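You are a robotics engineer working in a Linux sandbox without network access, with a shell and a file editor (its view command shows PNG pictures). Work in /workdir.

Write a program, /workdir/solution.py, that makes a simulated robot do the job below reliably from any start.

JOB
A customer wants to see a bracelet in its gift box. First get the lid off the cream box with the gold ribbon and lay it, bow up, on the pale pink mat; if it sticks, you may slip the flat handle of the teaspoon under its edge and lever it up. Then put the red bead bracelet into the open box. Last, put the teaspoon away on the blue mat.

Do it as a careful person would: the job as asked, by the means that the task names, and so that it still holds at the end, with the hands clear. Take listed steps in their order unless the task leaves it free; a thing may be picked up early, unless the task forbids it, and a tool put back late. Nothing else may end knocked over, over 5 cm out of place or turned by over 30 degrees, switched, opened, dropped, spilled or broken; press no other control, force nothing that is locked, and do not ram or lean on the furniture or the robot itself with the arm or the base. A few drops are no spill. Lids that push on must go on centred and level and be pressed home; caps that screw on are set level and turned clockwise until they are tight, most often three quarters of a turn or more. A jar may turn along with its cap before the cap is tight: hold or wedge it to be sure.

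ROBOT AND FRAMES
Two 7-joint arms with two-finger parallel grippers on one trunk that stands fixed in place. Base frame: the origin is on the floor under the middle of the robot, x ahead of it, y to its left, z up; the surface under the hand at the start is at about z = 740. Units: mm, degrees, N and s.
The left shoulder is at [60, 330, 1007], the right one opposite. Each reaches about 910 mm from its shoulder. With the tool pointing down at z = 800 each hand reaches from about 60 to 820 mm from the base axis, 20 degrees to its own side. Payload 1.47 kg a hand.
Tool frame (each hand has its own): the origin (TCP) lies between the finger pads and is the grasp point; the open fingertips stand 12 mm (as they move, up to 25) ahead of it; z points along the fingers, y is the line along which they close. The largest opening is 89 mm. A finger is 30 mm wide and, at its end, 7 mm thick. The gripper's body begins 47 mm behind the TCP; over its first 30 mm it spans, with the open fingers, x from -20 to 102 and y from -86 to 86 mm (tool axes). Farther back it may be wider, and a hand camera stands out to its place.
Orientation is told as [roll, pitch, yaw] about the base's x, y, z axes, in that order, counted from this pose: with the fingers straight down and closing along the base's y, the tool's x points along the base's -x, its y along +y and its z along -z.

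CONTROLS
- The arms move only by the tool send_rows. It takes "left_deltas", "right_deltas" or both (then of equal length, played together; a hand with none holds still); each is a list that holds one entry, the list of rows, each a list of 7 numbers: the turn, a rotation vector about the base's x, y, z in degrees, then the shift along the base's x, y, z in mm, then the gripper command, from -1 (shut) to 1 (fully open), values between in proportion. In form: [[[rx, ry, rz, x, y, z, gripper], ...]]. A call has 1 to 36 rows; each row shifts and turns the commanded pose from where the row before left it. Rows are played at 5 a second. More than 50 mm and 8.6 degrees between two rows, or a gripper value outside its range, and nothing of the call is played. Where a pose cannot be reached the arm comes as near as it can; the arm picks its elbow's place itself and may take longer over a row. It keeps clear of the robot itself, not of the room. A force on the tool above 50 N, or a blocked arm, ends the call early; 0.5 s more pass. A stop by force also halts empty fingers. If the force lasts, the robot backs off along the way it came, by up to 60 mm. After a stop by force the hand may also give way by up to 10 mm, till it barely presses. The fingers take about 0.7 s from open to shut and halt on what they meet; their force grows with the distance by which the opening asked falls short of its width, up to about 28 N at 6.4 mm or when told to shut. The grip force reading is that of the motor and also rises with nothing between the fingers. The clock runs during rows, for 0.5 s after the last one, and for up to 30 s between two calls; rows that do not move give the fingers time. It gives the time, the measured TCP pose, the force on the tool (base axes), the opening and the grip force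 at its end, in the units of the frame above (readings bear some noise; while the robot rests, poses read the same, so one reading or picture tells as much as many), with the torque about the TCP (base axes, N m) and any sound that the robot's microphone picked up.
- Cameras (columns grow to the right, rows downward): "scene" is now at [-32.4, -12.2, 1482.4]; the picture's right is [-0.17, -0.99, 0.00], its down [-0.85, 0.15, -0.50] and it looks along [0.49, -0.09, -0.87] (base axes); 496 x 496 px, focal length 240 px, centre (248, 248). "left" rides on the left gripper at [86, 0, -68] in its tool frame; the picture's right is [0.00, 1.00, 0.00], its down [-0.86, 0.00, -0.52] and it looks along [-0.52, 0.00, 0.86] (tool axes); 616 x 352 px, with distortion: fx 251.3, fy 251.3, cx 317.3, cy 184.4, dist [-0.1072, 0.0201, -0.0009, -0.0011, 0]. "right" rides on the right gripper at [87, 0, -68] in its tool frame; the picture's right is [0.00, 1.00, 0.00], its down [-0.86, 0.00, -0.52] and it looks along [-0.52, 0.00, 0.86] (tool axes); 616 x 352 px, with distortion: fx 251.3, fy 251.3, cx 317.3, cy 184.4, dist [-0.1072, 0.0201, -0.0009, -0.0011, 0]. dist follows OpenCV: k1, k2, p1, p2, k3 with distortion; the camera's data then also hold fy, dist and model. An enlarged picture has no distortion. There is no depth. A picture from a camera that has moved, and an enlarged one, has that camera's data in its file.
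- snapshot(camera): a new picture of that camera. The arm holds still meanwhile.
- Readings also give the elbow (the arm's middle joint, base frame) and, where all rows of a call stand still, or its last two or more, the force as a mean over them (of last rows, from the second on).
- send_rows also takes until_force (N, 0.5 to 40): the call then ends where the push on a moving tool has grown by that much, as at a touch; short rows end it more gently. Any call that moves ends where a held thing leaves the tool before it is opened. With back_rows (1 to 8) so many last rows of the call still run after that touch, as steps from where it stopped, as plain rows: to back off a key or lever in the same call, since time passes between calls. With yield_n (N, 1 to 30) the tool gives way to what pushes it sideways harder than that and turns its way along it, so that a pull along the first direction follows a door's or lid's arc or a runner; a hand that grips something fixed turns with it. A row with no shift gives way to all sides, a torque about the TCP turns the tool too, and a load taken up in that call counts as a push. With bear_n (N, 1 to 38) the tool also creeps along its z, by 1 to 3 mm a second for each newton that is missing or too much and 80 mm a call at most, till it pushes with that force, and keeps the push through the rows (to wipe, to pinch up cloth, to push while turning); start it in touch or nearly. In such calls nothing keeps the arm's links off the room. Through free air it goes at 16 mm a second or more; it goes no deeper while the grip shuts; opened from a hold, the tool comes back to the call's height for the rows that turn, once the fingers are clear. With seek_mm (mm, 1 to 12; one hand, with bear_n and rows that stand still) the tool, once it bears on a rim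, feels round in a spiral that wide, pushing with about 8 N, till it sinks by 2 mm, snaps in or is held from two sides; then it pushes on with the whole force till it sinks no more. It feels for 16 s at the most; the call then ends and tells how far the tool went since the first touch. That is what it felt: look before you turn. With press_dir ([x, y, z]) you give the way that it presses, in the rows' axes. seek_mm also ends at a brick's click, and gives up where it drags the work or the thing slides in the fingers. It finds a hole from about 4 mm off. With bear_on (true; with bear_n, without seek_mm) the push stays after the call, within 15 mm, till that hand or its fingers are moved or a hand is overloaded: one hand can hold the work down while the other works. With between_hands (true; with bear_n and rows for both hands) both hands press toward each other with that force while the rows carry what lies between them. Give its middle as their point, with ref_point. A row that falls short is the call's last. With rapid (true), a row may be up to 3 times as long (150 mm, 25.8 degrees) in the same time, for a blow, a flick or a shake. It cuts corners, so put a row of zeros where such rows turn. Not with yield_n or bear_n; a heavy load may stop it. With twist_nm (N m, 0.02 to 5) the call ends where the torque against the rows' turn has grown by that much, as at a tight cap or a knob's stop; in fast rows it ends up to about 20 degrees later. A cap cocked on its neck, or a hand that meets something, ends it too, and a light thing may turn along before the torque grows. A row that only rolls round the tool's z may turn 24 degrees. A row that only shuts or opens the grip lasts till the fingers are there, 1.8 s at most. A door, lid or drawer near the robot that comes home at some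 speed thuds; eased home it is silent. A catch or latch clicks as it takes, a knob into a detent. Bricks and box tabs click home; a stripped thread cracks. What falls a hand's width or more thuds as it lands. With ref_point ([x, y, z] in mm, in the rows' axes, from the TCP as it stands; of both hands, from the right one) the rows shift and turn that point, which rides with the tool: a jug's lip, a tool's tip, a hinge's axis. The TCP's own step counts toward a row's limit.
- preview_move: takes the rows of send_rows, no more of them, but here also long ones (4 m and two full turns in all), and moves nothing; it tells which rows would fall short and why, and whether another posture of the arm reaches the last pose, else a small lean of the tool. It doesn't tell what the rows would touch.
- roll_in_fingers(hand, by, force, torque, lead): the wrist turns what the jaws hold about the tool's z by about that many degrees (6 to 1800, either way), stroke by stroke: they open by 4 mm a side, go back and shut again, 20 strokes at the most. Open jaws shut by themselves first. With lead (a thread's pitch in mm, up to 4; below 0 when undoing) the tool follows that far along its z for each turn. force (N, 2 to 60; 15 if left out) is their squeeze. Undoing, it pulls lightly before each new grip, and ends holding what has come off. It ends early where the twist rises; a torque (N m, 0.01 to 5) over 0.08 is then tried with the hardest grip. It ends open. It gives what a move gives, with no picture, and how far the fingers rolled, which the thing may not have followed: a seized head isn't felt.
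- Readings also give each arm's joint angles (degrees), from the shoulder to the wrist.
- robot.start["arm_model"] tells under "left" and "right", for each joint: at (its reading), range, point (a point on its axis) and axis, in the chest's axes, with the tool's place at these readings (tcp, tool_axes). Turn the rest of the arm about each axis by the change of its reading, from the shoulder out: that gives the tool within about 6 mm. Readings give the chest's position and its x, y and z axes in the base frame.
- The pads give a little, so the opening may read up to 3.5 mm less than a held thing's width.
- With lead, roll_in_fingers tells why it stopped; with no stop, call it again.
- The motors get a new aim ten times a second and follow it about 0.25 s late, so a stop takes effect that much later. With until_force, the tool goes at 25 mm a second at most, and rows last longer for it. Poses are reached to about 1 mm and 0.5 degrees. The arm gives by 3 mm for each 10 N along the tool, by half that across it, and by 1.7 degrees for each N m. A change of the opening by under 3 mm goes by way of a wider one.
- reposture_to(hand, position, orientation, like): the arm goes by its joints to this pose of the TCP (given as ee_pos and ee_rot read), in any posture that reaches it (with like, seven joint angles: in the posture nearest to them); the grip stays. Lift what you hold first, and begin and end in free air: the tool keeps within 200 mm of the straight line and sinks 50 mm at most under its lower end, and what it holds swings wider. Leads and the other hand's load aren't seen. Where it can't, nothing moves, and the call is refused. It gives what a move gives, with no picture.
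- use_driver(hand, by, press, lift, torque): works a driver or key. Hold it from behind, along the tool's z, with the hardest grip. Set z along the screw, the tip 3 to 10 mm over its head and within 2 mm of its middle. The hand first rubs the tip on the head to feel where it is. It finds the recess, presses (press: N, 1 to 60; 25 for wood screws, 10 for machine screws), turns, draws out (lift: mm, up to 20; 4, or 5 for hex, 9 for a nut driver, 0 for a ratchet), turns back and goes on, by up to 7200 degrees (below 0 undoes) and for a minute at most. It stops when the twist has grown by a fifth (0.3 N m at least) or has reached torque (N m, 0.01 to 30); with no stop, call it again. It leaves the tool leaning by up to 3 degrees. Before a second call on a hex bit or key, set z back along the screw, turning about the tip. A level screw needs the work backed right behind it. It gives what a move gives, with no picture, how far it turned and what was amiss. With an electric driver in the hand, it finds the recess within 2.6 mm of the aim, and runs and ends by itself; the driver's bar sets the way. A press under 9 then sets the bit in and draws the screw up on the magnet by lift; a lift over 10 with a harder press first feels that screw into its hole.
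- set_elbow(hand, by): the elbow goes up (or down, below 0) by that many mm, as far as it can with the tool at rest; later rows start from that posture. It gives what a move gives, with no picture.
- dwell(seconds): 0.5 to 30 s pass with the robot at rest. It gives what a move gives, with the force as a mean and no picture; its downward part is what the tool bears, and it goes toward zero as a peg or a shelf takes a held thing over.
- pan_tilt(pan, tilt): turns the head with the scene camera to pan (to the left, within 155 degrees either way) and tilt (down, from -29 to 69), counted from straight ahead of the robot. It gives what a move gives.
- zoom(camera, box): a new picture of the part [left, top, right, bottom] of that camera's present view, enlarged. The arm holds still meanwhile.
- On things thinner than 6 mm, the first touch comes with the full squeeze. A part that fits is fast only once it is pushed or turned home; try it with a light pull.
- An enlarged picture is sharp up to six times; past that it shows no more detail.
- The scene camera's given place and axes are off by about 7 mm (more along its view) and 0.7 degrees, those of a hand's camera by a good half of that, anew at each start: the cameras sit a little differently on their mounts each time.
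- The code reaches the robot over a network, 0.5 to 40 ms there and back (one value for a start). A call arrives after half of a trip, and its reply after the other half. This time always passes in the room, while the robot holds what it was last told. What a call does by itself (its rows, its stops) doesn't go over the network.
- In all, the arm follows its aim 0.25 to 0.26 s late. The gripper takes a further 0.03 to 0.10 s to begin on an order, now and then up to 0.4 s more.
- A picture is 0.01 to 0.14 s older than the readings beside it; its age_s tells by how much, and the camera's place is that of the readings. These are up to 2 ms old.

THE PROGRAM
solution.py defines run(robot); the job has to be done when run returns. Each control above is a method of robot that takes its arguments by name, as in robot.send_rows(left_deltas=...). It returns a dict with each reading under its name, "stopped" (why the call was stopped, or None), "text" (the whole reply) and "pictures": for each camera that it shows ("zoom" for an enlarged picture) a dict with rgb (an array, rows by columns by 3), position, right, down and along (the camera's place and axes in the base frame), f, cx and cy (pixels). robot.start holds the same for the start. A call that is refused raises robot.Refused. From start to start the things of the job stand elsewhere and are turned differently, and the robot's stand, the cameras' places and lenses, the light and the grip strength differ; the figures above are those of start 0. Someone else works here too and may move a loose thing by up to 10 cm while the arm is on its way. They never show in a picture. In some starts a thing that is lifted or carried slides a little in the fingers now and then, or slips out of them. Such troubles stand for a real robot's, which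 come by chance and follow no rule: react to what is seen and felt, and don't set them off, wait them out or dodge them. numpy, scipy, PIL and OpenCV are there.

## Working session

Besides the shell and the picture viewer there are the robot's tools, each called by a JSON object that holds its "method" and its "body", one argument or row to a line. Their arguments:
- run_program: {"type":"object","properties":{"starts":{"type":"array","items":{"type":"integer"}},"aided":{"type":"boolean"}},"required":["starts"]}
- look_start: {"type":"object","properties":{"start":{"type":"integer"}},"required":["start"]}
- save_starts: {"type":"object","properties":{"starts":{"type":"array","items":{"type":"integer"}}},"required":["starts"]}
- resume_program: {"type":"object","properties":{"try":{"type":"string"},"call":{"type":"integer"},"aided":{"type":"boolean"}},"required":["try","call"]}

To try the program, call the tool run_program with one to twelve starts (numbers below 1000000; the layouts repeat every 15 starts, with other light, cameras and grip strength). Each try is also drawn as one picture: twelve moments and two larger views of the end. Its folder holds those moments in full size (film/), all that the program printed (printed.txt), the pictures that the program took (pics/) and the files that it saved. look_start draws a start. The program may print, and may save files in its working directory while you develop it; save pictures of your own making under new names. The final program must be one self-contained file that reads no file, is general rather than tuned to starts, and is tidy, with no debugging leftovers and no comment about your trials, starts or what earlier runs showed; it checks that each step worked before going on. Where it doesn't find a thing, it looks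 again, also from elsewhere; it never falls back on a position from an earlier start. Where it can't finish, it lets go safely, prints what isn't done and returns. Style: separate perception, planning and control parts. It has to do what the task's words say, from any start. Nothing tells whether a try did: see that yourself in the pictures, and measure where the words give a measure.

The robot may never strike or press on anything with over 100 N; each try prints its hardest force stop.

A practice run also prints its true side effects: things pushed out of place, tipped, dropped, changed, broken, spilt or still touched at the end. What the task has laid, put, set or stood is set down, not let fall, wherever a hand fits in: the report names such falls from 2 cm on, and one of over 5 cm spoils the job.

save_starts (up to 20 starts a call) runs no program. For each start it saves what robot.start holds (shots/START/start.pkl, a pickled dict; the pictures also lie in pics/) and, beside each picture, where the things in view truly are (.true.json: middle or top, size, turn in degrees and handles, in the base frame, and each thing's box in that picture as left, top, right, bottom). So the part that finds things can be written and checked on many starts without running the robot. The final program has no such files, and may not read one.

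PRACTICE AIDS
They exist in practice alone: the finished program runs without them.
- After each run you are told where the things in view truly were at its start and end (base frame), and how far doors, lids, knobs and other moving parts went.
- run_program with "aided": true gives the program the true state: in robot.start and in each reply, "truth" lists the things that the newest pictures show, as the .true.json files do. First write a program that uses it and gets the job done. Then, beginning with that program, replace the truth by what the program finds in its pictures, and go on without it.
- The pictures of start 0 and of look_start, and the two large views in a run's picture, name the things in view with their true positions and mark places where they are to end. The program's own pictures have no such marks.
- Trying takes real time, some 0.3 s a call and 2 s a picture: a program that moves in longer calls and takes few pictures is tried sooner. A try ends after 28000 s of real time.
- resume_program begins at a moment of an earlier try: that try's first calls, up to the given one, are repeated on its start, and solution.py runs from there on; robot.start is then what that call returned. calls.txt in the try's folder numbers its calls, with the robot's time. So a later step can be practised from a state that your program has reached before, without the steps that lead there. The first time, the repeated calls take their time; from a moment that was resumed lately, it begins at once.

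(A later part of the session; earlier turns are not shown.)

{"method": "run_program", "body": {
  "starts": [0],
  "aided": true
}}

```text
start 0: the program ran to its end; ended at 5 s after 9 calls; force stops 0; side effects: none; picture: runs/003_start0/film.png
truly, at the start (base frame, mm): box lid middle [690.0, 50.0, 782.0], turned 90.0 degrees; pink bead mat middle [488.0, -348.0, 742.0], turned 89.0 degrees; red stock bracelet middle [612.0, 294.0, 744.0], turned 85.0 degrees; gift box middle [690.0, 50.0, 761.0], turned 90.0 degrees; bead spoon middle [363.0, 256.0, 747.0], turned 24.0 degrees; blue bead mat middle [458.0, 18.0, 742.0], turned 89.0 degrees; spring bead stopper middle [496.0, -77.0, 749.0], turned 45.0 degrees; short ruler middle [400.0, -335.0, 745.0], turned 88.0 degrees; long ruler middle [420.0, 18.0, 745.0], turned 95.0 degrees; spring bead stopper middle [537.0, -24.0, 749.0], turned 80.0 degrees; purple bracelet middle [730.0, 245.0, 852.0], turned 90.0 degrees; measuring jug middle [560.0, 490.0, 812.0], turned 30.0 degrees; bracelet arm middle [730.0, 220.0, 810.0], turned 90.0 degrees; teal jar cap middle [700.0, 400.0, 809.0], turned 90.0 degrees; far bead box lid middle [779.0, -160.0, 778.0], turned to -0.0 degrees (shut 0.0, open 115.0); teal bead jar middle [700.0, 400.0, 776.0], turned 90.0 degrees
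truly, at the end (base frame, mm): box lid middle [690.0, 50.0, 782.0], turned 90.0 degrees; pink bead mat middle [488.0, -348.0, 742.0], turned 89.0 degrees; red stock bracelet middle [612.0, 294.0, 744.0], turned 85.0 degrees; gift box middle [690.0, 50.0, 761.0], turned 90.0 degrees; bead spoon middle [363.0, 256.0, 747.0], turned 24.0 degrees; blue bead mat middle [458.0, 18.0, 742.0], turned 89.0 degrees; spring bead stopper middle [537.0, -24.0, 749.0], turned 80.0 degrees; long ruler middle [420.0, 18.0, 745.0], turned 95.0 degrees; spring bead stopper middle [496.0, -77.0, 749.0], turned 45.0 degrees; navy blue bead middle [667.0, -100.0, 748.0], turned -62.0 degrees; navy blue bead middle [667.0, -111.0, 748.0], turned -102.0 degrees; grey bead middle [657.0, -133.0, 748.0], turned -125.0 degrees; navy blue bead middle [687.0, -111.0, 748.0], turned 61.0 degrees; grey bead middle [657.0, -144.0, 748.0], turned 106.0 degrees; grey bead middle [677.0, -134.0, 748.0], turned 30.0 degrees; grey bead middle [657.0, -153.0, 748.0], turned 118.0 degrees
truly, parts that move: far bead box lid turns from 0 (shut) to 115 (open) degrees: -0 at the start, -0 to -0 on the way, -0 at the end
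eft joints allow a turn about the tool's z of: [80.0, -360.0]
chest position: [0.4, -0.1, 1007.0]
chest axes: [[1.0, 0.0, -0.0001], [0.0, 1.0, 0.0], [0.0001, 0.0, 1.0]]
head pan, tilt: [-9.9, 60.0]
[{'name': 'box lid', 'centre': [690.0, 50.0, 782.0], 'size': [109.0, 109.0, 52.0], 'yaw': 90.0, 'tilt': 0, 'foot_top_z': [756.0, 808.0]}, {'name': 'pink bead mat', 'centre': [488.0, -348.0, 742.0], 'size': [325.0, 275.0, 4.0], 'yaw': 89.0, 'tilt': 0, 'foot_top_z': [740.0, 744.0]}, {'name': 'red stock bracelet', 'centre': [612.0, 294.0, 744.0], 'size': [78.0, 78.0, 13.0], 'yaw': 85.0, 'tilt': 0, 'foot_top_z': [738.0, 751.0]}, {'name': 'gift box', 'centre': [690.0, 50.0, 761.0], 'size': [101.0, 101.0, 42.0], 'yaw': 90.0, 'tilt': 0, 'foot_top_z': [740.0, 782.0]}, {'name': 'bead spoon', 'centre': [363.0, 256.0, 747.0], 'size': [140.0, 29.0, 14.0], 'yaw': 24.0, 'tilt': 0, 'foot_top_z': [740.0, 754.0], 'handles': [[345.0, 248.0, 747.0]]}, {'name': 'blue bead mat', 'centre': [458.0, 18.0, 742.0], 'size': [360.0, 245.0, 4.0], 'yaw': 89.0, 'tilt': 0, 'foot_top_z': [740.0, 744.0]}, {'name': 'spring bead stopper', 'centre': [537.0, -24.0, 749.0], 'size': [36.0, 16.0, 10.0], 'yaw': 80.0, 'tilt': 0, 'foot_top_z': [744.0, 754.0]}, {'name': 'long ruler', 'centre': [420.0, 18.0, 745.0], 'size': [319.0, 24.0, 2.0], 'yaw': 95.0, 'tilt': 0, 'foot_top_z': [744.0, 746.0]}, {'name': 'spring bead stopper', 'centre': [496.0, -77.0, 749.0], 'size': [36.0, 16.0, 10.0], 'yaw': 45.0, 'tilt': 0, 'foot_top_z': [744.0, 754.0]}, {'name': 'navy blue bead', 'centre': [667.0, -100.0, 748.0], 'size': [8.0, 8.0, 8.0], 'yaw': -62.0, 'tilt': 66, 'foot_top_z': [741.0, 755.0]}, {'name': 'navy blue bead', 'centre': [667.0, -111.0, 748.0], 'size': [8.0, 8.0, 8.0], 'yaw': -102.0, 'tilt': 110, 'foot_top_z': [742.0, 754.0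]}, {'name': 'grey bead', 'centre': [657.0, -133.0, 748.0], 'size': [8.0, 8.0, 8.0], 'yaw': -125.0, 'tilt': 93, 'foot_top_z': [742.0, 754.0]}, {'name': 'navy blue bead', 'centre': [687.0, -111.0, 748.0], 'size': [8.0, 8.0, 8.0], 'yaw': 61.0, 'tilt': 111, 'foot_top_z': [742.0, 753.0]}, {'name': 'grey bead', 'centre': [657.0, -144.0, 748.0], 'size': [8.0, 8.0, 8.0], 'yaw': 106.0, 'tilt': 21, 'foot_top_z': [742.0, 754.0]}, {'name': 'grey bead', 'centre': [677.0, -134.0, 748.0], 'size': [8.0, 8.0, 8.0], 'yaw': 30.0, 'tilt': 79, 'foot_top_z': [742.0, 754.0]}, {'name': 'grey bead', 'centre': [657.0, -153.0, 748.0], 'size': [8.0, 8.0, 8.0], 'yaw': 118.0, 'tilt': 61, 'foot_top_z': [741.0, 755.0]}]
```

```bash
cd /workdir; ls -R runs/003_start0; cut -c1-300 runs/003_start0/printed.txt | head -120; cat runs/003_start0/calls.txt
```

```text
runs/003_start0:
calls.txt
film
film.png
pics
printed.txt
solution.py

runs/003_start0/film:
00_0s.png
01_0s.png
02_0s.png
03_5s.png
04_5s.png
05_5s.png
06_5s.png
07_5s.png
08_5s.png
09_5s.png
10_5s.png
11_5s.png

runs/003_start0/pics:
000_left.json
000_left.png
000_right.json
000_right.png
000_scene.json
000_scene.png
001_zoom.json
001_zoom.png
002_zoom.json
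002_zoom.png
003_zoom.json
003_zoom.png
005_left.json
005_left.png
006_zoom.json
006_zoom.png
009_left.json
009_left.png
010_zoom.json
010_zoom.png
['stopped', 'text', 't', 'left_ee_pos', 'left_ee_rot', 'left_force', 'left_moment', 'left_grip_width', 'left_grip_force', 'left_joint angles', 'left_elbow', 'right_ee_pos', 'right_ee_rot', 'right_force', 'right_moment', 'right_grip_width', 'right_grip_force', 'right_joint angles', 'right_elbow', 'ch
['Refused', 'start']
5.90 times; it has an f, cx and cy of its own
{'position': array([ -32.4,  -12.1, 1482.4]), 'right': array([-0.1713, -0.9852,  0.    ]), 'down': array([-0.8535,  0.1484, -0.4996]), 'along': array([ 0.4922, -0.0856, -0.8663]), 'f': 1415.3, 'cx': 519.6, 'cy': 620.0, 'age_s': 0.026, 'rgb': (496, 496, 3)}
5.90 times; it has an f, cx and cy of its own
{'position': array([ -32.4,  -12.1, 1482.4]), 'right': array([-0.1714, -0.9852,  0.    ]), 'down': array([-0.8535,  0.1485, -0.4996]), 'along': array([ 0.4922, -0.0856, -0.8663]), 'f': 1415.3, 'cx': 879.8, 'cy': 454.7, 'age_s': 0.032, 'rgb': (496, 496, 3)}
5.90 times; it has an f, cx and cy of its own
{'position': array([ -32.4,  -12.2, 1482.4]), 'right': array([-0.1715, -0.9852,  0.    ]), 'down': array([-0.8534,  0.1485, -0.4996]), 'along': array([ 0.4922, -0.0856, -0.8663]), 'f': 1415.3, 'cx': 832.6, 'cy': 129.9, 'age_s': 0.049, 'rgb': (496, 496, 3)}
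t: 3.0
left_ee_pos: [599.4, 50.9, 899.3]
left_ee_rot: [0.0, 0.0, 0.1]
left_force: [-0.2, -0.2, -0.7]
left_moment: [-0.02, -0.01, -0.04]
left_grip_width: 88.5
left_grip_force: 0.1
left_joint angles: [36.7, 30.5, -12.0, 87.4, 6.8, 62.9, -156.7]
left_elbow: [221.7, 220.6, 1234.4]
right_ee_pos: [426.2, -180.2, 1013.5]
right_ee_rot: [0.0, 0.0, 0.1]
right_force: [0.3, 0.7, -0.3]
right_moment: [-0.02, -0.03, -0.03]
right_grip_width: 88.8
right_grip_force: 0.0
right_joint angles: [81.9, -26.7, -50.3, 124.6, -21.1, 74.2, -139.4]
right_elbow: [87.2, -438.6, 1286.4]
left joints allow a turn about the tool's z of: [20.0, -360.0]
chest position: [0.4, -0.1, 1007.0]
chest axes: [[1.0, 0.0, 0.0], [0.0, 1.0, 0.0], [0.0, 0.0, 1.0]]
head pan, tilt: [-9.9, 60.0]
dict_keys(['stopped', 'text', 't', 'left_ee_pos', 'left_ee_rot', 'left_force', 'left_moment', 'left_grip_width', 'left_grip_force', 'left_joint angles', 'left_elbow', 'right_ee_pos', 'right_ee_rot', 'right_force', 'right_moment', 'right_grip_width', 'right_grip_force', 'right_joint angles', 'right_e
{'position': array([512.2,  50.4, 967. ]), 'right': array([-1.7e-03,  1.0e+00, -2.0e-04]), 'down': array([0.8562, 0.0016, 0.5166]), 'along': array([ 5.166e-01,  7.000e-04, -8.562e-01]), 'f': 531.0, 'cx': 310.4, 'cy': 67.4, 'age_s': 0.032, 'rgb': (353, 616, 3)}
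t: 5.2
left_ee_pos: [499.1, 47.5, 811.5]
left_ee_rot: [-0.1, -29.7, -0.1]
left_force: [-0.5, 0.2, -0.1]
left_moment: [0.01, 0.0, -0.04]
left_grip_width: 88.5
left_grip_force: 0.0
left_joint angles: [74.7, 20.3, -41.8, 135.1, -37.7, 6.7, -105.9]
left_elbow: [130.1, 205.1, 1266.8]
right_ee_pos: [426.2, -180.3, 1013.4]
right_ee_rot: [0.0, 0.0, 0.1]
right_force: [0.1, -0.1, -0.3]
right_moment: [-0.01, 0.02, 0.04]
right_grip_width: 88.8
right_grip_force: 0.2
right_joint angles: [81.9, -26.7, -50.3, 124.6, -21.1, 74.2, -139.4]
right_elbow: [87.2, -438.6, 1286.4]
left joints allow a turn about the tool's z of: [80.0, -360.0]
chest position: [0.4, -0.1, 1007.0]
chest axes: [[1.0, 0.0, -0.0001], [0.0, 1.0, 0.0], [0.0001, 0.0, 1.0]]
head pan, tilt: [-9.9, 60.0]
[{'name': 'box lid', 'centre': [690.0, 50.0, 782.0], 'size': [109.0, 109.0, 52.0], 'yaw': 90.0, 'tilt': 0, 'foot_top_z': [756.0, 808.0]}, {'name': 'pink bead mat', 'centre': [488.0, -348.0, 742.0], 'size': [325.0, 275.0, 4.0], 'yaw': 89.0, 'tilt': 0, 'foot_top_z': [740.0, 744.0]}, {'name': 'red stoc
1 0.0 s zoom
2 0.1 s zoom
3 0.1 s zoom
4 3.0 s send_rows
5 3.1 s snapshot
6 3.1 s zoom
7 5.2 s send_rows
8 5.2 s snapshot
9 5.3 s zoom
```

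View /workdir/runs/003_start0/film.png

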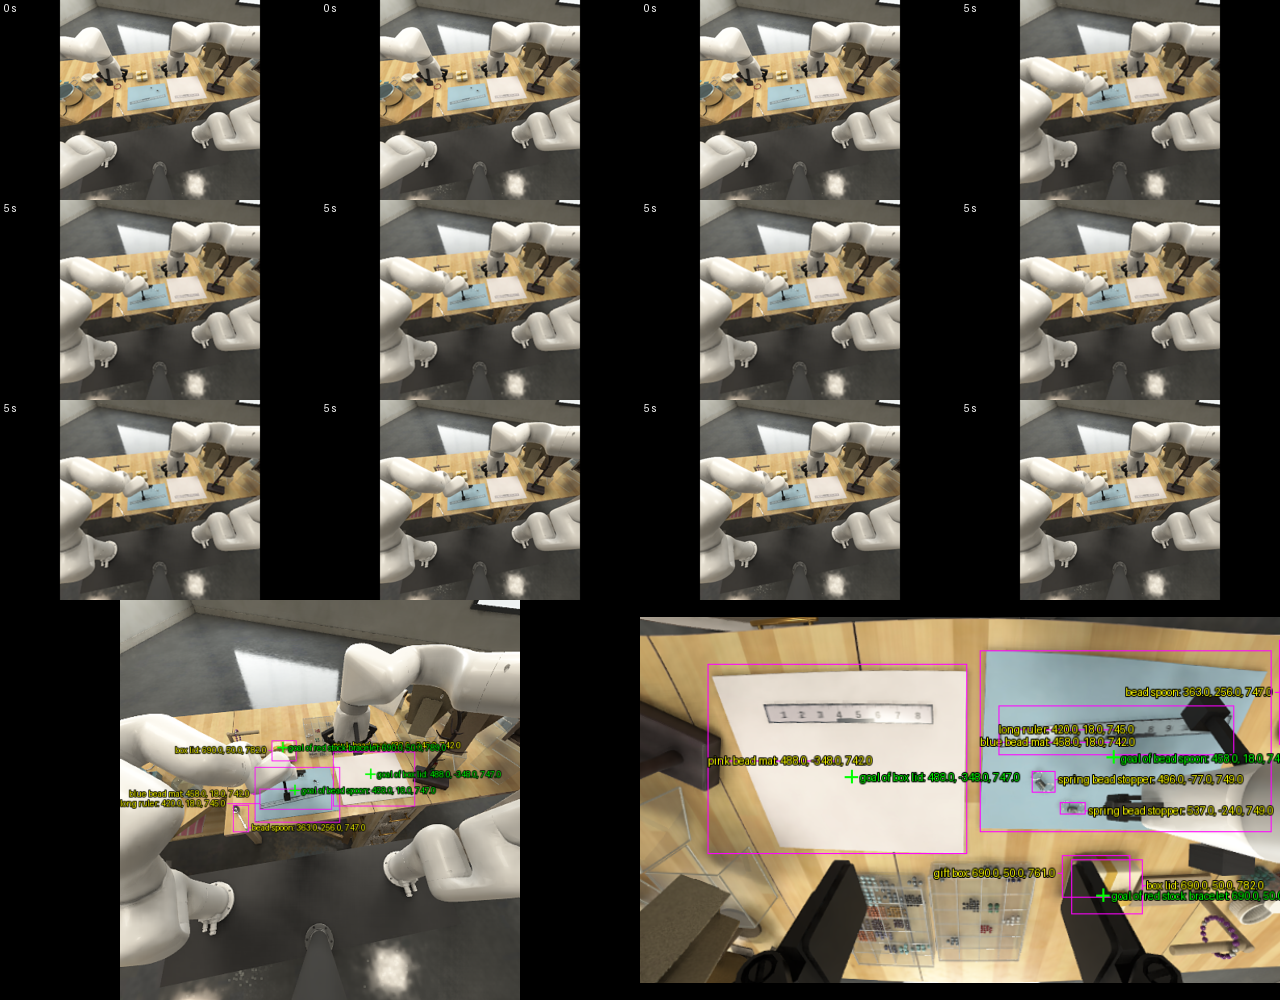

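```bash
cd /workdir; cat > mont.py <<'EOF'
import sys,cv2,numpy as np,os
def mont(files,out,cols=3,w=None):
    ims=[cv2.imread(f) for f in files]
    if w: ims=[cv2.resize(i,(w,int(i.shape[0]*w/i.shape[1])),interpolation=cv2.INTER_AREA if w<i.shape[1] else cv2.INTER_CUBIC) for i in ims]
    H=max(i.shape[0] for i in ims);W=max(i.shape[1] for i in ims)
    rows=(len(ims)+cols-1)//cols
    M=np.zeros((H*rows,W*cols,3),np.uint8)
    for k,(i,f) in enumerate(zip(ims,files)):
        i=i.copy(); p=f.split('/')
        lab=(p[-3] if len(p)>2 else '')+' '+p[-1]
        cv2.putText(i,lab,(3,14),0,0.45,(0,0,0),3);cv2.putText(i,lab,(3,14),0,0.45,(0,255,255),1)
        M[k//cols*H:k//cols*H+i.shape[0],k%cols*W:k%cols*W+i.shape[1]]=i
    cv2.imwrite(out,M)
if __name__=='__main__':
    mont(sys.argv[4:],sys.argv[1],int(sys.argv[2]),int(sys.argv[3]) or None)
EOF
P=runs/003_start0/pics; python3 mont.py pics/m.png 3 0 $P/001_zoom.png $P/002_zoom.png $P/003_zoom.png $P/005_left.png $P/006_zoom.png $P/009_left.png $P/010_zoom.png
```

```text
(no output)
```

View /workdir/pics/m.png

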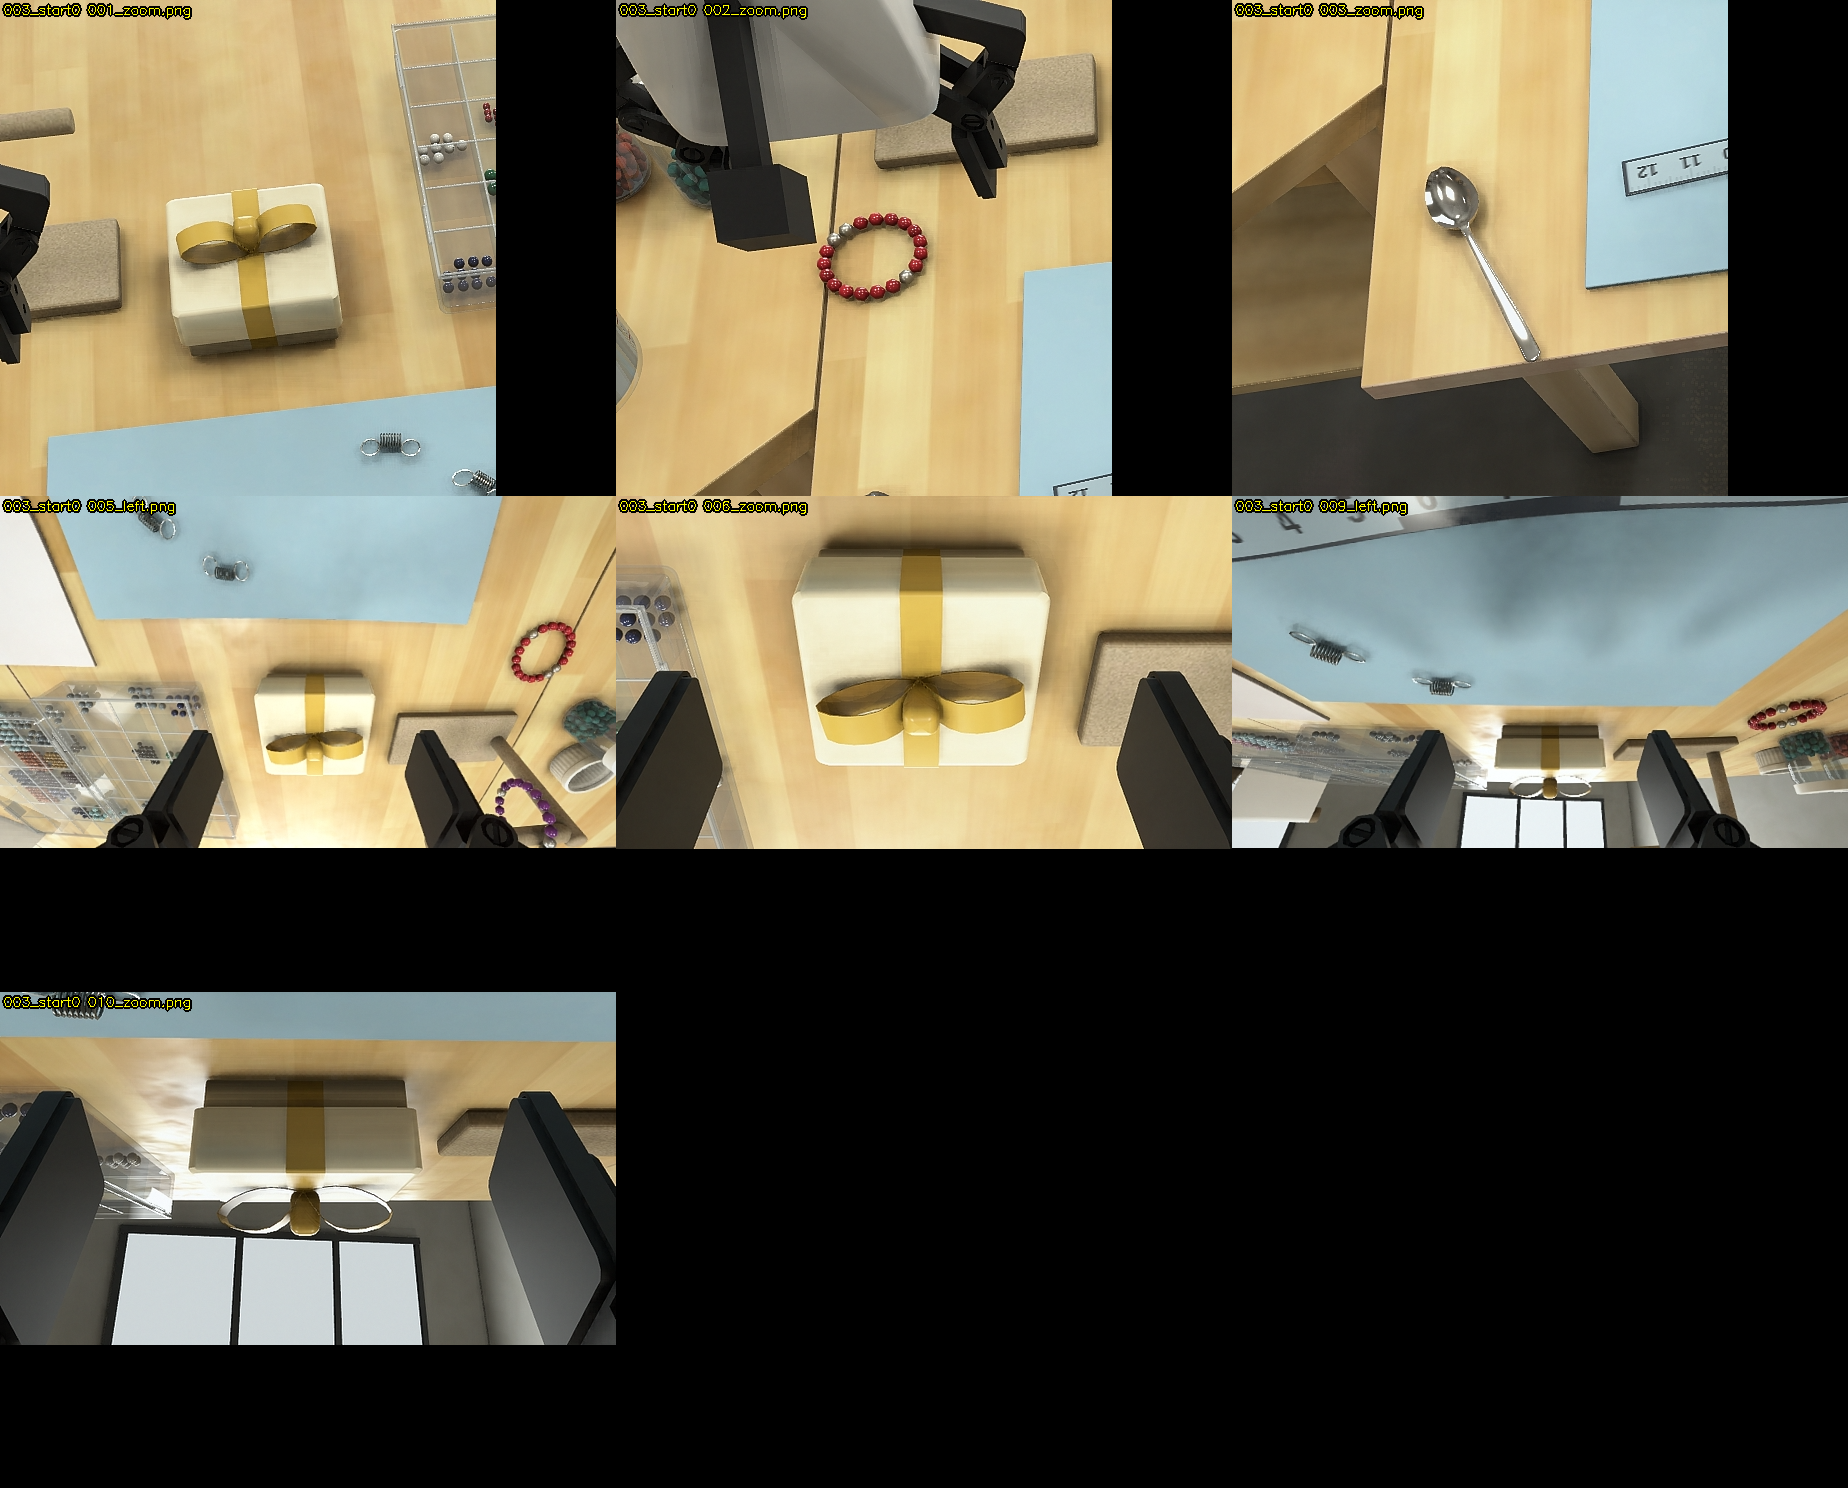

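```bash
cd /workdir; cat > devlib.py <<'EOF'
import numpy as np, cv2, pickle, time
from scipy.spatial.transform import Rotation as Rot
np.set_printoptions(precision=1,suppress=True,linewidth=160)
R0=np.diag([-1.,1.,-1.])
def rpy(r,p,y): return Rot.from_euler('xyz',[r,p,y],degrees=True).as_matrix()@R0
def to_rpy(R): return Rot.from_matrix(R@R0).as_euler('xyz',degrees=True)
def proj(p,X):
    d=np.array(X,float)-p['position']
    x,y=d@p['right']/(d@p['along']), d@p['down']/(d@p['along'])
    if 'dist' in p:
        k=p['dist'];r2=x*x+y*y;s=1+k[0]*r2+k[1]*r2*r2;x,y=x*s,y*s
    return p['cx']+p['f']*x,p['cy']+p['f']*y
class Dev:
    def __init__(s,robot):
        s.robot=robot;s.r=robot.start;s.cams=dict(robot.start.get('pictures') or {});s.truth={}
        s.g={h:np.clip(robot.start[h+'_grip_width']/44.5-1,-1,1) for h in('left','right')}
        for h in s.g:
            if s.g[h]>0.95:s.g[h]=1.
            if robot.start[h+'_grip_force']>8:s.g[h]=-1.
        s.note(robot.start)
    def note(s,r):
        for t in r.get('truth') or []: s.truth[t['name']]=t
        if 'left_ee_pos' in r: s.r=r
        return r
    def pos(s,h): return np.array(s.r[h+'_ee_pos'],float)
    def R(s,h): return rpy(*s.r[h+'_ee_rot'])
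    def F(s,h): return np.array(s.r[h+'_force'],float)
    def show(s,h,tag=''):
        r=s.r
        extra=[l for l in r['text'].split('\n') if not l.startswith(('t:','left_','right_','chest','head','left joints','right joints'))]
        print(tag,h,'t',r['t'],r[h+'_ee_pos'],r[h+'_ee_rot'],'F',r[h+'_force'],'M',r[h+'_moment'],'w',r[h+'_grip_width'],'gf',r[h+'_grip_force'],'q',np.round(r[h+'_joint angles']),r['stopped'],extra)
    def rows(s,h,p=None,R=None,g=None,step=40,rstep=8,rv=None,hold=0):
        p0=s.pos(h);d=np.zeros(3) if p is None else np.array(p,float)-p0
        if rv is None: rv=np.zeros(3) if R is None else np.degrees(Rot.from_matrix(R@s.R(h).T).as_rotvec())
        rv=np.array(rv,float)
        if g is not None: s.g[h]=g
        n=max(1,int(np.ceil(max(np.linalg.norm(d)/step,np.linalg.norm(rv)/rstep))))
        return [[*map(float,rv/n),*map(float,d/n),float(s.g[h])]]*n+[[0,0,0,0,0,0,float(s.g[h])]]*hold
    def move(s,h,p=None,R=None,g=None,step=40,rstep=8,rv=None,hold=0,tag='',**kw):
        rows=s.rows(h,p,R,g,step,rstep,rv,hold)
        for i in range(0,len(rows),36):
            r=s.note(s.robot.send_rows(**{h+'_deltas':[rows[i:i+36]]},**kw))
            if r['stopped']:break
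        s.show(h,tag);return r
    def rel(s,h,d,**kw): return s.move(h,s.pos(h)+d,**kw)
    def grip(s,h,w,**kw): return s.move(h,g=-1 if w<=0 else min(1,w/44.5-1),**kw)
    def snap(s,c):
        r=s.note(s.robot.snapshot(camera=c));s.cams[c]=r['pictures'][c];return s.cams[c]
    def campose(s,c):
        if c=='scene':return s.cams['scene'] if 'scene' in s.cams else s.snap('scene')
        R=s.R(c)
        return dict(position=s.pos(c)+R@[86.5,0,-68],right=R@[0,1,0],down=R@[-.856,0,-.517],along=R@[-.517,0,.856],f=251.3,cx=317.3,cy=184.4)
    def zoom(s,c,X,w):
        u,v=proj(s.campose(c),X)
        W,H=(496,496) if c=='scene' else (616,352)
        h=w*H/W
        u=np.clip(u,w,W-w);v=np.clip(v,h,H-h)
        r=s.note(s.robot.zoom(camera=c,box=[int(u-w),int(v-h),int(u+w),int(v+h)]))
        return r['pictures']['zoom']
    def T(s,*names):
        for n in names:
            t=s.truth.get(n);print('   TRUE',n,t and (t['centre'],t['yaw'],t['tilt'],t['foot_top_z']))
EOF
cat > exp.py <<'EOF'
def run(robot):
    d=Dev(robot)
    B=np.array(d.truth['box lid']['centre'])
    # left: low side view of the box
    d.move('left',[B[0]-170,B[1]+130,830],rpy(0,-15,0),rv=None)
    d.move('left',R=Rot.from_euler('z',-20,degrees=True).as_matrix()@d.R('left'))
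    d.zoom('left',B,70)
    d.move('right',[B[0],B[1]-30,900],rpy(0,0,-90),g=0.0)
    d.move('right',[B[0],B[1]-30,900],rpy(0,0,-90))
    d.zoom('right',B,100)
    d.move('right',[B[0],B[1],830],rpy(0,0,-90))
    d.zoom('right',B+[0,0,20],100)
    d.rel('right',[0,0,-40],until_force=4,step=3)
    d.zoom('left',B,70)
    d.rel('right',[0,0,10])
    d.grip('right',0)
    d.zoom('left',B,70)
    for i in range(8):
        d.rel('right',[0,0,2 if i<4 else 5],hold=3)
        if i%2: d.zoom('left',B,70);d.T('box lid','gift box')
EOF
cat devlib.py exp.py > solution.py
```

```text
(no output)
```

{"method": "run_program", "body": {
  "starts": [0],
  "aided": true
}}

```text
start 0: the program ran to its end; ended at 26 s after 25 calls; force stops 0; side effects: none; picture: runs/004_start0/film.png
truly, at the start (base frame, mm): box lid middle [690.0, 50.0, 782.0], turned 90.0 degrees; pink bead mat middle [488.0, -348.0, 742.0], turned 89.0 degrees; red stock bracelet middle [612.0, 294.0, 744.0], turned 85.0 degrees; gift box middle [690.0, 50.0, 761.0], turned 90.0 degrees; bead spoon middle [363.0, 256.0, 747.0], turned 24.0 degrees; blue bead mat middle [458.0, 18.0, 742.0], turned 89.0 degrees; spring bead stopper middle [496.0, -77.0, 749.0], turned 45.0 degrees; short ruler middle [400.0, -335.0, 745.0], turned 88.0 degrees; long ruler middle [420.0, 18.0, 745.0], turned 95.0 degrees; spring bead stopper middle [537.0, -24.0, 749.0], turned 80.0 degrees; purple bracelet middle [730.0, 245.0, 852.0], turned 90.0 degrees; measuring jug middle [560.0, 490.0, 812.0], turned 30.0 degrees; bracelet arm middle [730.0, 220.0, 810.0], turned 90.0 degrees; teal jar cap middle [700.0, 400.0, 809.0], turned 90.0 degrees; far bead box lid middle [779.0, -160.0, 778.0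], turned to -0.0 degrees (shut 0.0, open 115.0); teal bead jar middle [700.0, 400.0, 776.0], turned 90.0 degrees
truly, at the end (base frame, mm): box lid middle [690.0, 50.0, 782.0], turned 90.0 degrees; pink bead mat middle [488.0, -348.0, 742.0], turned 89.0 degrees; red stock bracelet middle [612.0, 294.0, 744.0], turned 85.0 degrees; gift box middle [690.0, 50.0, 761.0], turned 90.0 degrees; bead spoon middle [363.0, 256.0, 747.0], turned 24.0 degrees; blue bead mat middle [458.0, 18.0, 742.0], turned 89.0 degrees; spring bead stopper middle [537.0, -24.0, 749.0], turned 80.0 degrees; white bead middle [795.0, -80.0, 748.0], turned 141.0 degrees; white bead middle [805.0, -81.0, 748.0], turned 38.0 degrees; white bead middle [796.0, -91.0, 748.0], turned -78.0 degrees; long ruler middle [420.0, 18.0, 745.0], turned 95.0 degrees; green bead middle [756.0, -126.0, 749.0], turned -154.0 degrees; white bead middle [806.0, -91.0, 748.0], turned 1.0 degrees; green bead middle [770.0, -126.0, 749.0], turned 116.0 degrees; white bead middle [805.0, -100.0, 748.0], turned 149.0 degrees; white bead middle [816.0, -91.0, 748.0], turned -35.0 degrees
truly, parts that move: far bead box lid turns from 0 (shut) to 115 (open) degrees: -0 at the start, -0 to -0 on the way, -0 at the end
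ht t 9.6 [682.4, 25.7, 869.9] [0.3, 0.2, -88.6] F [-0.3, -1.1, -0.3] M [0.0, 0.0, 0.01] w 44.7 gf 0.1 q [ 35.  71. -24.  24.  23.  87. -66.] None ['right hand out of reach, approached as far as the arm can: row 1 (row 1: the arm is stretched; short by 11.0 mm and 1.0 degrees)']
 right t 13.0 [682.7, 26.8, 834.7] [0.3, 0.1, -88.6] F [0.9, -0.3, 0.4] M [0.01, 0.01, 0.0] w 44.7 gf 0.0 q [ 36.  67. -20.  36.  19.  79. -67.] None []
 right t 13.8 [682.8, 25.9, 845.7] [0.4, 0.2, -88.6] F [0.6, 0.4, 0.8] M [0.0, -0.01, 0.01] w 44.7 gf 0.0 q [ 36.  67. -20.  34.  19.  80. -67.] None []
 right t 15.0 [682.9, 25.8, 845.8] [0.4, 0.2, -88.6] F [0.7, -0.9, -1.1] M [0.01, -0.05, -0.01] w 0.0 gf 20.8 q [ 36.  67. -20.  34.  19.  80. -67.] None []
 right t 16.4 [682.6, 26.1, 847.8] [0.4, 0.2, -88.6] F [0.2, -0.8, -0.4] M [0.0, 0.01, 0.01] w 0.0 gf 21.3 q [ 36.  67. -20.  34.  19.  80. -67.] None []
 right t 17.7 [682.7, 27.1, 849.7] [0.4, 0.2, -88.6] F [0.3, -0.1, 0.0] M [0.01, -0.01, -0.01] w 0.0 gf 20.3 q [ 36.  68. -20.  32.  19.  81. -66.] None []
   TRUE box lid ([690.0, 50.0, 782.0], 90.0, 0, [756.0, 808.0])
   TRUE gift box ([690.0, 50.0, 761.0], 90.0, 0, [740.0, 782.0])
 right t 19.1 [682.6, 27.0, 851.6] [0.4, 0.2, -88.6] F [0.2, 0.4, -0.6] M [-0.02, -0.01, 0.02] w 0.0 gf 21.2 q [ 36.  68. -20.  32.  18.  82. -66.] None []
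 right t 20.4 [682.9, 27.1, 852.5] [0.4, 0.1, -88.6] F [0.7, 0.2, 0.0] M [0.01, -0.03, 0.01] w 0.0 gf 21.3 q [ 36.  68. -20.  32.  18.  82. -66.] None []
   TRUE box lid ([690.0, 50.0, 782.0], 90.0, 0, [756.0, 808.0])
   TRUE gift box ([690.0, 50.0, 761.0], 90.0, 0, [740.0, 782.0])
 right t 21.8 [682.7, 27.1, 858.3] [0.4, 0.2, -88.6] F [-1.5, 0.1, 0.0] M [-0.02, -0.01, 0.0] w 0.0 gf 21.0 q [ 35.  68. -20.  30.  18.  83. -66.] None []
 right t 23.2 [682.5, 26.9, 862.2] [0.4, 0.2, -88.6] F [-0.4, -0.5, -0.4] M [-0.01, 0.01, -0.02] w 0.0 gf 20.8 q [ 35.  69. -20.  28.  18.  84. -66.] None []
   TRUE box lid ([690.0, 50.0, 782.0], 90.0, 0, [756.0, 808.0])
   TRUE gift box ([690.0, 50.0, 761.0], 90.0, 0, [740.0, 782.0])
 right t 24.6 [682.2, 26.4, 867.9] [0.4, 0.1, -88.6] F [0.3, 0.5, -0.3] M [0.04, 0.01, 0.02] w 0.0 gf 20.8 q [ 34.  69. -19.  27.  18.  85. -66.] None []
 right t 25.9 [682.0, 26.3, 871.5] [0.4, 0.2, -88.6] F [0.2, 0.2, 0.6] M [-0.02, 0.02, -0.04] w 0.0 gf 21.1 q [ 34.  69. -19.  25.  18.  86. -65.] None []
   TRUE box lid ([690.0, 50.0, 782.0], 90.0, 0, [756.0, 808.0])
   TRUE gift box ([690.0, 50.0, 761.0], 90.0, 0, [740.0, 782.0])
```

```bash
cd /workdir; cat >> devlib.py <<'EOF'
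class Kin:
    def __init__(s,start,h):
        m=start['arm_model'][h]
        s.q0=np.array(m['at']);s.rng=np.array(m['range']);s.pt=np.array(m['point']);s.ax=np.array(m['axis'])
        s.ax/=np.linalg.norm(s.ax,axis=1)[:,None]
        s.tcp=np.array(m['tcp']);s.R=np.array(m['tool_axes']).T;s.c=np.array(start['chest position'])
    def fk(s,q,full=False):
        R=np.eye(3);t=np.zeros(3);P=[];A=[]
        for i in range(7):
            P.append(R@s.pt[i]+t+s.c);A.append(R@s.ax[i])
            Ri=cv2.Rodrigues(s.ax[i]*np.radians(q[i]-s.q0[i]))[0]
            t=t+R@(s.pt[i]-Ri@s.pt[i]);R=R@Ri
        out=(R@s.tcp+t+s.c,R@s.R)
        return out+(np.array(P),np.array(A)) if full else out
    def ik(s,p,R,q,it=60,margin=3):
        q=np.array(q,float)
        for _ in range(it):
            pp,RR,P,A=s.fk(q,True)
            e=np.r_[p-pp,300*cv2.Rodrigues(R@RR.T)[0].ravel()]
            if np.linalg.norm(e)<0.3:break
            J=np.vstack([np.cross(A,pp-P).T,300*A.T])
            dq=np.degrees(J.T@np.linalg.solve(J@J.T+400*np.eye(6),e))
            dq*=min(1,10/np.abs(dq).max())
            q=np.clip(q+dq,s.rng[:,0]+margin,s.rng[:,1]-margin)
        return q,np.linalg.norm(e)
EOF
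cat > exp.py <<'EOF'
def run(robot):
    d=Dev(robot)
    B=np.array(d.truth['box lid']['centre'])
    d.move('left',[B[0]-170,B[1]+130,830],rpy(0,-15,0),rv=None)
    d.move('left',R=Rot.from_euler('z',-20,degrees=True).as_matrix()@d.R('left'))
    d.zoom('left',B,70)
    d.move('right',[B[0],B[1]-30,900],rpy(0,0,-90),g=0.0)
    d.move('right',[B[0],B[1]-30,900],rpy(0,0,-90))
    d.zoom('right',B,100)
    d.move('right',[B[0],B[1],830],rpy(0,0,-90))
    d.zoom('right',B+[0,0,20],100)
    d.rel('right',[0,0,-40],until_force=4,step=3)
    d.zoom('left',B,70)
    d.rel('right',[0,0,10])
    d.grip('right',0)
    d.zoom('left',B,70)
    for i in range(8):
        d.rel('right',[0,0,2 if i<4 else 5],hold=3)
        if i%2: d.zoom('left',B,70);d.T('box lid','gift box')
EOF
cat devlib.py exp.py > solution.py
```

```text
(no output)
```

{"method": "run_program", "body": {
  "starts": [1],
  "aided": true
}}

```text
start 1: the program ran to its end; ended at 24 s after 25 calls; force stops 0; side effects: gift box lid is still touched; picture: runs/005_start1/film.png
truly, at the start (base frame, mm): box lid middle [590.0, 50.0, 782.0], turned 90.0 degrees; pink bead mat middle [388.0, -348.0, 742.0], turned 89.0 degrees; red stock bracelet middle [453.0, 275.0, 744.0], turned -56.0 degrees; gift box middle [590.0, 50.0, 761.0], turned 90.0 degrees; bead spoon middle [270.0, 277.0, 747.0], turned 7.0 degrees; blue bead mat middle [358.0, 18.0, 742.0], turned 89.0 degrees; purple bracelet middle [630.0, 245.0, 852.0], turned 90.0 degrees; spring bead stopper middle [396.0, -77.0, 749.0], turned 45.0 degrees; teal jar cap middle [600.0, 400.0, 809.0], turned 90.0 degrees; spring bead stopper middle [437.0, -24.0, 749.0], turned 80.0 degrees; bracelet arm middle [630.0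, 220.0, 810.0], turned 90.0 degrees; measuring jug middle [460.0, 490.0, 812.0], turned 30.0 degrees; teal bead jar middle [600.0, 400.0, 776.0], turned 90.0 degrees; far bead box lid middle [679.0, -160.0, 778.0], turned to -0.0 degrees (shut 0.0, open 115.0); coral jar cap middle [615.0, 475.0, 809.0], turned 90.0 degrees; long ruler middle [320.0, 18.0, 745.0], turned 95.0 degrees
truly, at the end (base frame, mm): box lid middle [590.0, 50.0, 808.0], turned 82.0 degrees; pink bead mat middle [388.0, -348.0, 742.0], turned 89.0 degrees; red stock bracelet middle [453.0, 275.0, 744.0], turned -56.0 degrees; gift box middle [590.0, 50.0, 761.0], turned 82.0 degrees; bead spoon middle [270.0, 277.0, 747.0], turned 7.0 degrees; blue bead mat middle [358.0, 18.0, 742.0], turned 89.0 degrees; white bead middle [695.0, -80.0, 748.0], turned 141.0 degrees; spring bead stopper middle [437.0, -24.0, 749.0], turned 80.0 degrees; bracelet arm middle [630.0, 220.0, 810.0], turned 90.0 degrees; white bead middle [705.0, -81.0, 748.0], turned 38.0 degrees; purple bracelet middle [630.0, 245.0, 852.0], turned 90.0 degrees; white bead middle [696.0, -91.0, 748.0], turned -78.0 degrees; white bead middle [706.0, -91.0, 748.0], turned 1.0 degrees; long ruler middle [320.0, 18.0, 745.0], turned 95.0 degrees; white bead middle [716.0, -91.0, 748.0], turned -35.0 degrees; white bead middle [705.0, -100.0, 748.0], turned 149.0 degrees
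truly, parts that move: far bead box lid turns from 0 (shut) to 115 (open) degrees: -0 at the start, -0 to -0 on the way, -0 at the end
, -0.8, 0.6] M [0.0, 0.05, 0.01] w 44.8 gf 0.0 q [ 66.  56. -47.  76.  41.  66. -75.] stopped in row 10 (right hand): the force on the tool changed by as much as was asked; the commanded pose now lies on the row's line, as far along as the tool got ["stopped in row 10 (right hand): the force on the tool changed by as much as was asked; the commanded pose now lies on the row's line, as far along as the tool got"]
 right t 11.7 [589.3, 49.7, 818.3] [0.3, 0.2, -90.1] F [-0.6, -0.7, 0.0] M [-0.01, -0.02, -0.01] w 44.8 gf 0.0 q [ 66.  55. -47.  76.  41.  66. -75.] None []
 right t 13.4 [589.5, 49.8, 818.6] [0.3, 0.3, -90.0] F [0.1, -0.6, 1.8] M [0.04, 0.02, 0.01] w 17.9 gf 24.0 q [ 66.  55. -47.  76.  41.  66. -75.] None []
 right t 14.7 [589.3, 50.0, 819.3] [0.3, 0.2, -90.1] F [-0.1, -0.1, -0.4] M [0.01, 0.01, -0.01] w 17.9 gf 24.1 q [ 66.  55. -47.  75.  41.  66. -75.] None []
 right t 16.1 [589.4, 49.8, 821.6] [0.3, 0.2, -90.1] F [-0.2, 0.2, 0.1] M [0.0, 0.03, -0.02] w 17.9 gf 24.2 q [ 66.  55. -47.  75.  40.  67. -74.] None []
   TRUE box lid ([590.0, 50.0, 785.0], 82.0, 0, [758.0, 811.0])
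   TRUE gift box ([590.0, 50.0, 761.0], 82.0, 0, [740.0, 782.0])
 right t 17.4 [589.4, 49.9, 822.3] [0.3, 0.2, -90.1] F [-0.1, -0.6, 0.3] M [0.03, -0.01, -0.01] w 17.9 gf 23.5 q [ 66.  54. -47.  75.  40.  67. -74.] None []
 right t 18.8 [589.2, 49.5, 824.2] [0.3, 0.2, -90.1] F [-0.2, 0.6, -0.2] M [0.0, -0.01, -0.01] w 17.9 gf 24.2 q [ 66.  54. -47.  75.  40.  67. -74.] None []
   TRUE box lid ([589.0, 50.0, 788.0], 82.0, 0, [761.0, 814.0])
   TRUE gift box ([590.0, 50.0, 761.0], 82.0, 0, [740.0, 782.0])
 right t 20.1 [590.1, 49.3, 829.8] [0.3, 0.2, -90.1] F [-0.4, -0.1, -0.9] M [-0.04, -0.02, 0.01] w 17.9 gf 24.4 q [ 66.  54. -47.  75.  40.  67. -74.] None []
 right t 21.4 [590.1, 49.1, 834.3] [0.3, 0.2, -90.1] F [0.1, -0.4, 0.1] M [-0.01, 0.0, 0.0] w 17.9 gf 23.5 q [ 66.  54. -47.  75.  40.  68. -74.] None []
   TRUE box lid ([590.0, 50.0, 798.0], 82.0, 0, [772.0, 824.0])
   TRUE gift box ([590.0, 50.0, 761.0], 82.0, 0, [740.0, 782.0])
 right t 22.8 [589.7, 49.3, 840.2] [0.3, 0.2, -90.1] F [-0.4, -0.4, -1.0] M [-0.01, 0.02, 0.0] w 17.9 gf 23.9 q [ 66.  53. -47.  75.  39.  68. -74.] None []
 right t 24.1 [589.5, 49.3, 845.3] [0.3, 0.2, -90.1] F [1.5, -0.1, 0.8] M [-0.03, -0.04, 0.02] w 17.9 gf 24.2 q [ 66.  53. -47.  74.  39.  69. -74.] None []
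   TRUE box lid ([590.0, 50.0, 808.0], 82.0, 0, [782.0, 835.0])
   TRUE gift box ([590.0, 50.0, 761.0], 82.0, 0, [740.0, 782.0])
```

```bash
cd /workdir; P=runs/005_start1; head -12 $P/printed.txt | cut -c1-250; python3 mont.py pics/m.png 3 0 $P/pics/*zoom.png
```

```text
 left t 1.8 [419.7, 181.2, 829.1] [0.1, -14.7, -0.1] F [-0.6, 0.4, 0.8] M [0.0, 0.0, -0.01] w 88.8 gf 0.2 q [  87.  -15.  -67.  153.  -47.   26. -120.] None []
 left t 2.9 [419.9, 180.5, 829.4] [0.2, -14.8, -20.1] F [-0.8, -0.3, 1.1] M [0.0, 0.0, -0.03] w 88.8 gf 0.0 q [  91.  -21.  -74.  154.  -50.   25. -140.] None []
 right t 5.9 [589.9, 21.9, 899.4] [-0.1, -0.1, -89.9] F [-0.1, -0.3, -0.9] M [0.0, 0.01, 0.03] w 44.8 gf 0.1 q [ 66.  48. -52.  75.  37.  74. -76.] None []
 right t 6.7 [590.2, 19.2, 900.0] [-0.1, -0.1, -90.0] F [-0.5, -0.2, 0.1] M [-0.01, 0.02, 0.0] w 44.8 gf 0.0 q [ 66.  47. -52.  76.  37.  74. -76.] None []
 right t 8.4 [589.6, 49.1, 830.9] [0.3, 0.2, -90.1] F [-0.5, -0.4, 0.2] M [0.02, 0.01, 0.01] w 44.8 gf 0.0 q [ 66.  54. -48.  75.  41.  68. -75.] None []
 right t 10.9 [589.6, 49.7, 808.4] [0.2, 0.1, -90.1] F [0.8, -0.8, 0.6] M [0.0, 0.05, 0.01] w 44.8 gf 0.0 q [ 66.  56. -47.  76.  41.  66. -75.] stopped in row 10 (right hand): the force on the tool changed by as much as was asked; the commanded pose
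 right t 11.7 [589.3, 49.7, 818.3] [0.3, 0.2, -90.1] F [-0.6, -0.7, 0.0] M [-0.01, -0.02, -0.01] w 44.8 gf 0.0 q [ 66.  55. -47.  76.  41.  66. -75.] None []
 right t 13.4 [589.5, 49.8, 818.6] [0.3, 0.3, -90.0] F [0.1, -0.6, 1.8] M [0.04, 0.02, 0.01] w 17.9 gf 24.0 q [ 66.  55. -47.  76.  41.  66. -75.] None []
 right t 14.7 [589.3, 50.0, 819.3] [0.3, 0.2, -90.1] F [-0.1, -0.1, -0.4] M [0.01, 0.01, -0.01] w 17.9 gf 24.1 q [ 66.  55. -47.  75.  41.  66. -75.] None []
 right t 16.1 [589.4, 49.8, 821.6] [0.3, 0.2, -90.1] F [-0.2, 0.2, 0.1] M [0.0, 0.03, -0.02] w 17.9 gf 24.2 q [ 66.  55. -47.  75.  40.  67. -74.] None []
   TRUE box lid ([590.0, 50.0, 785.0], 82.0, 0, [758.0, 811.0])
   TRUE gift box ([590.0, 50.0, 761.0], 82.0, 0, [740.0, 782.0])
```

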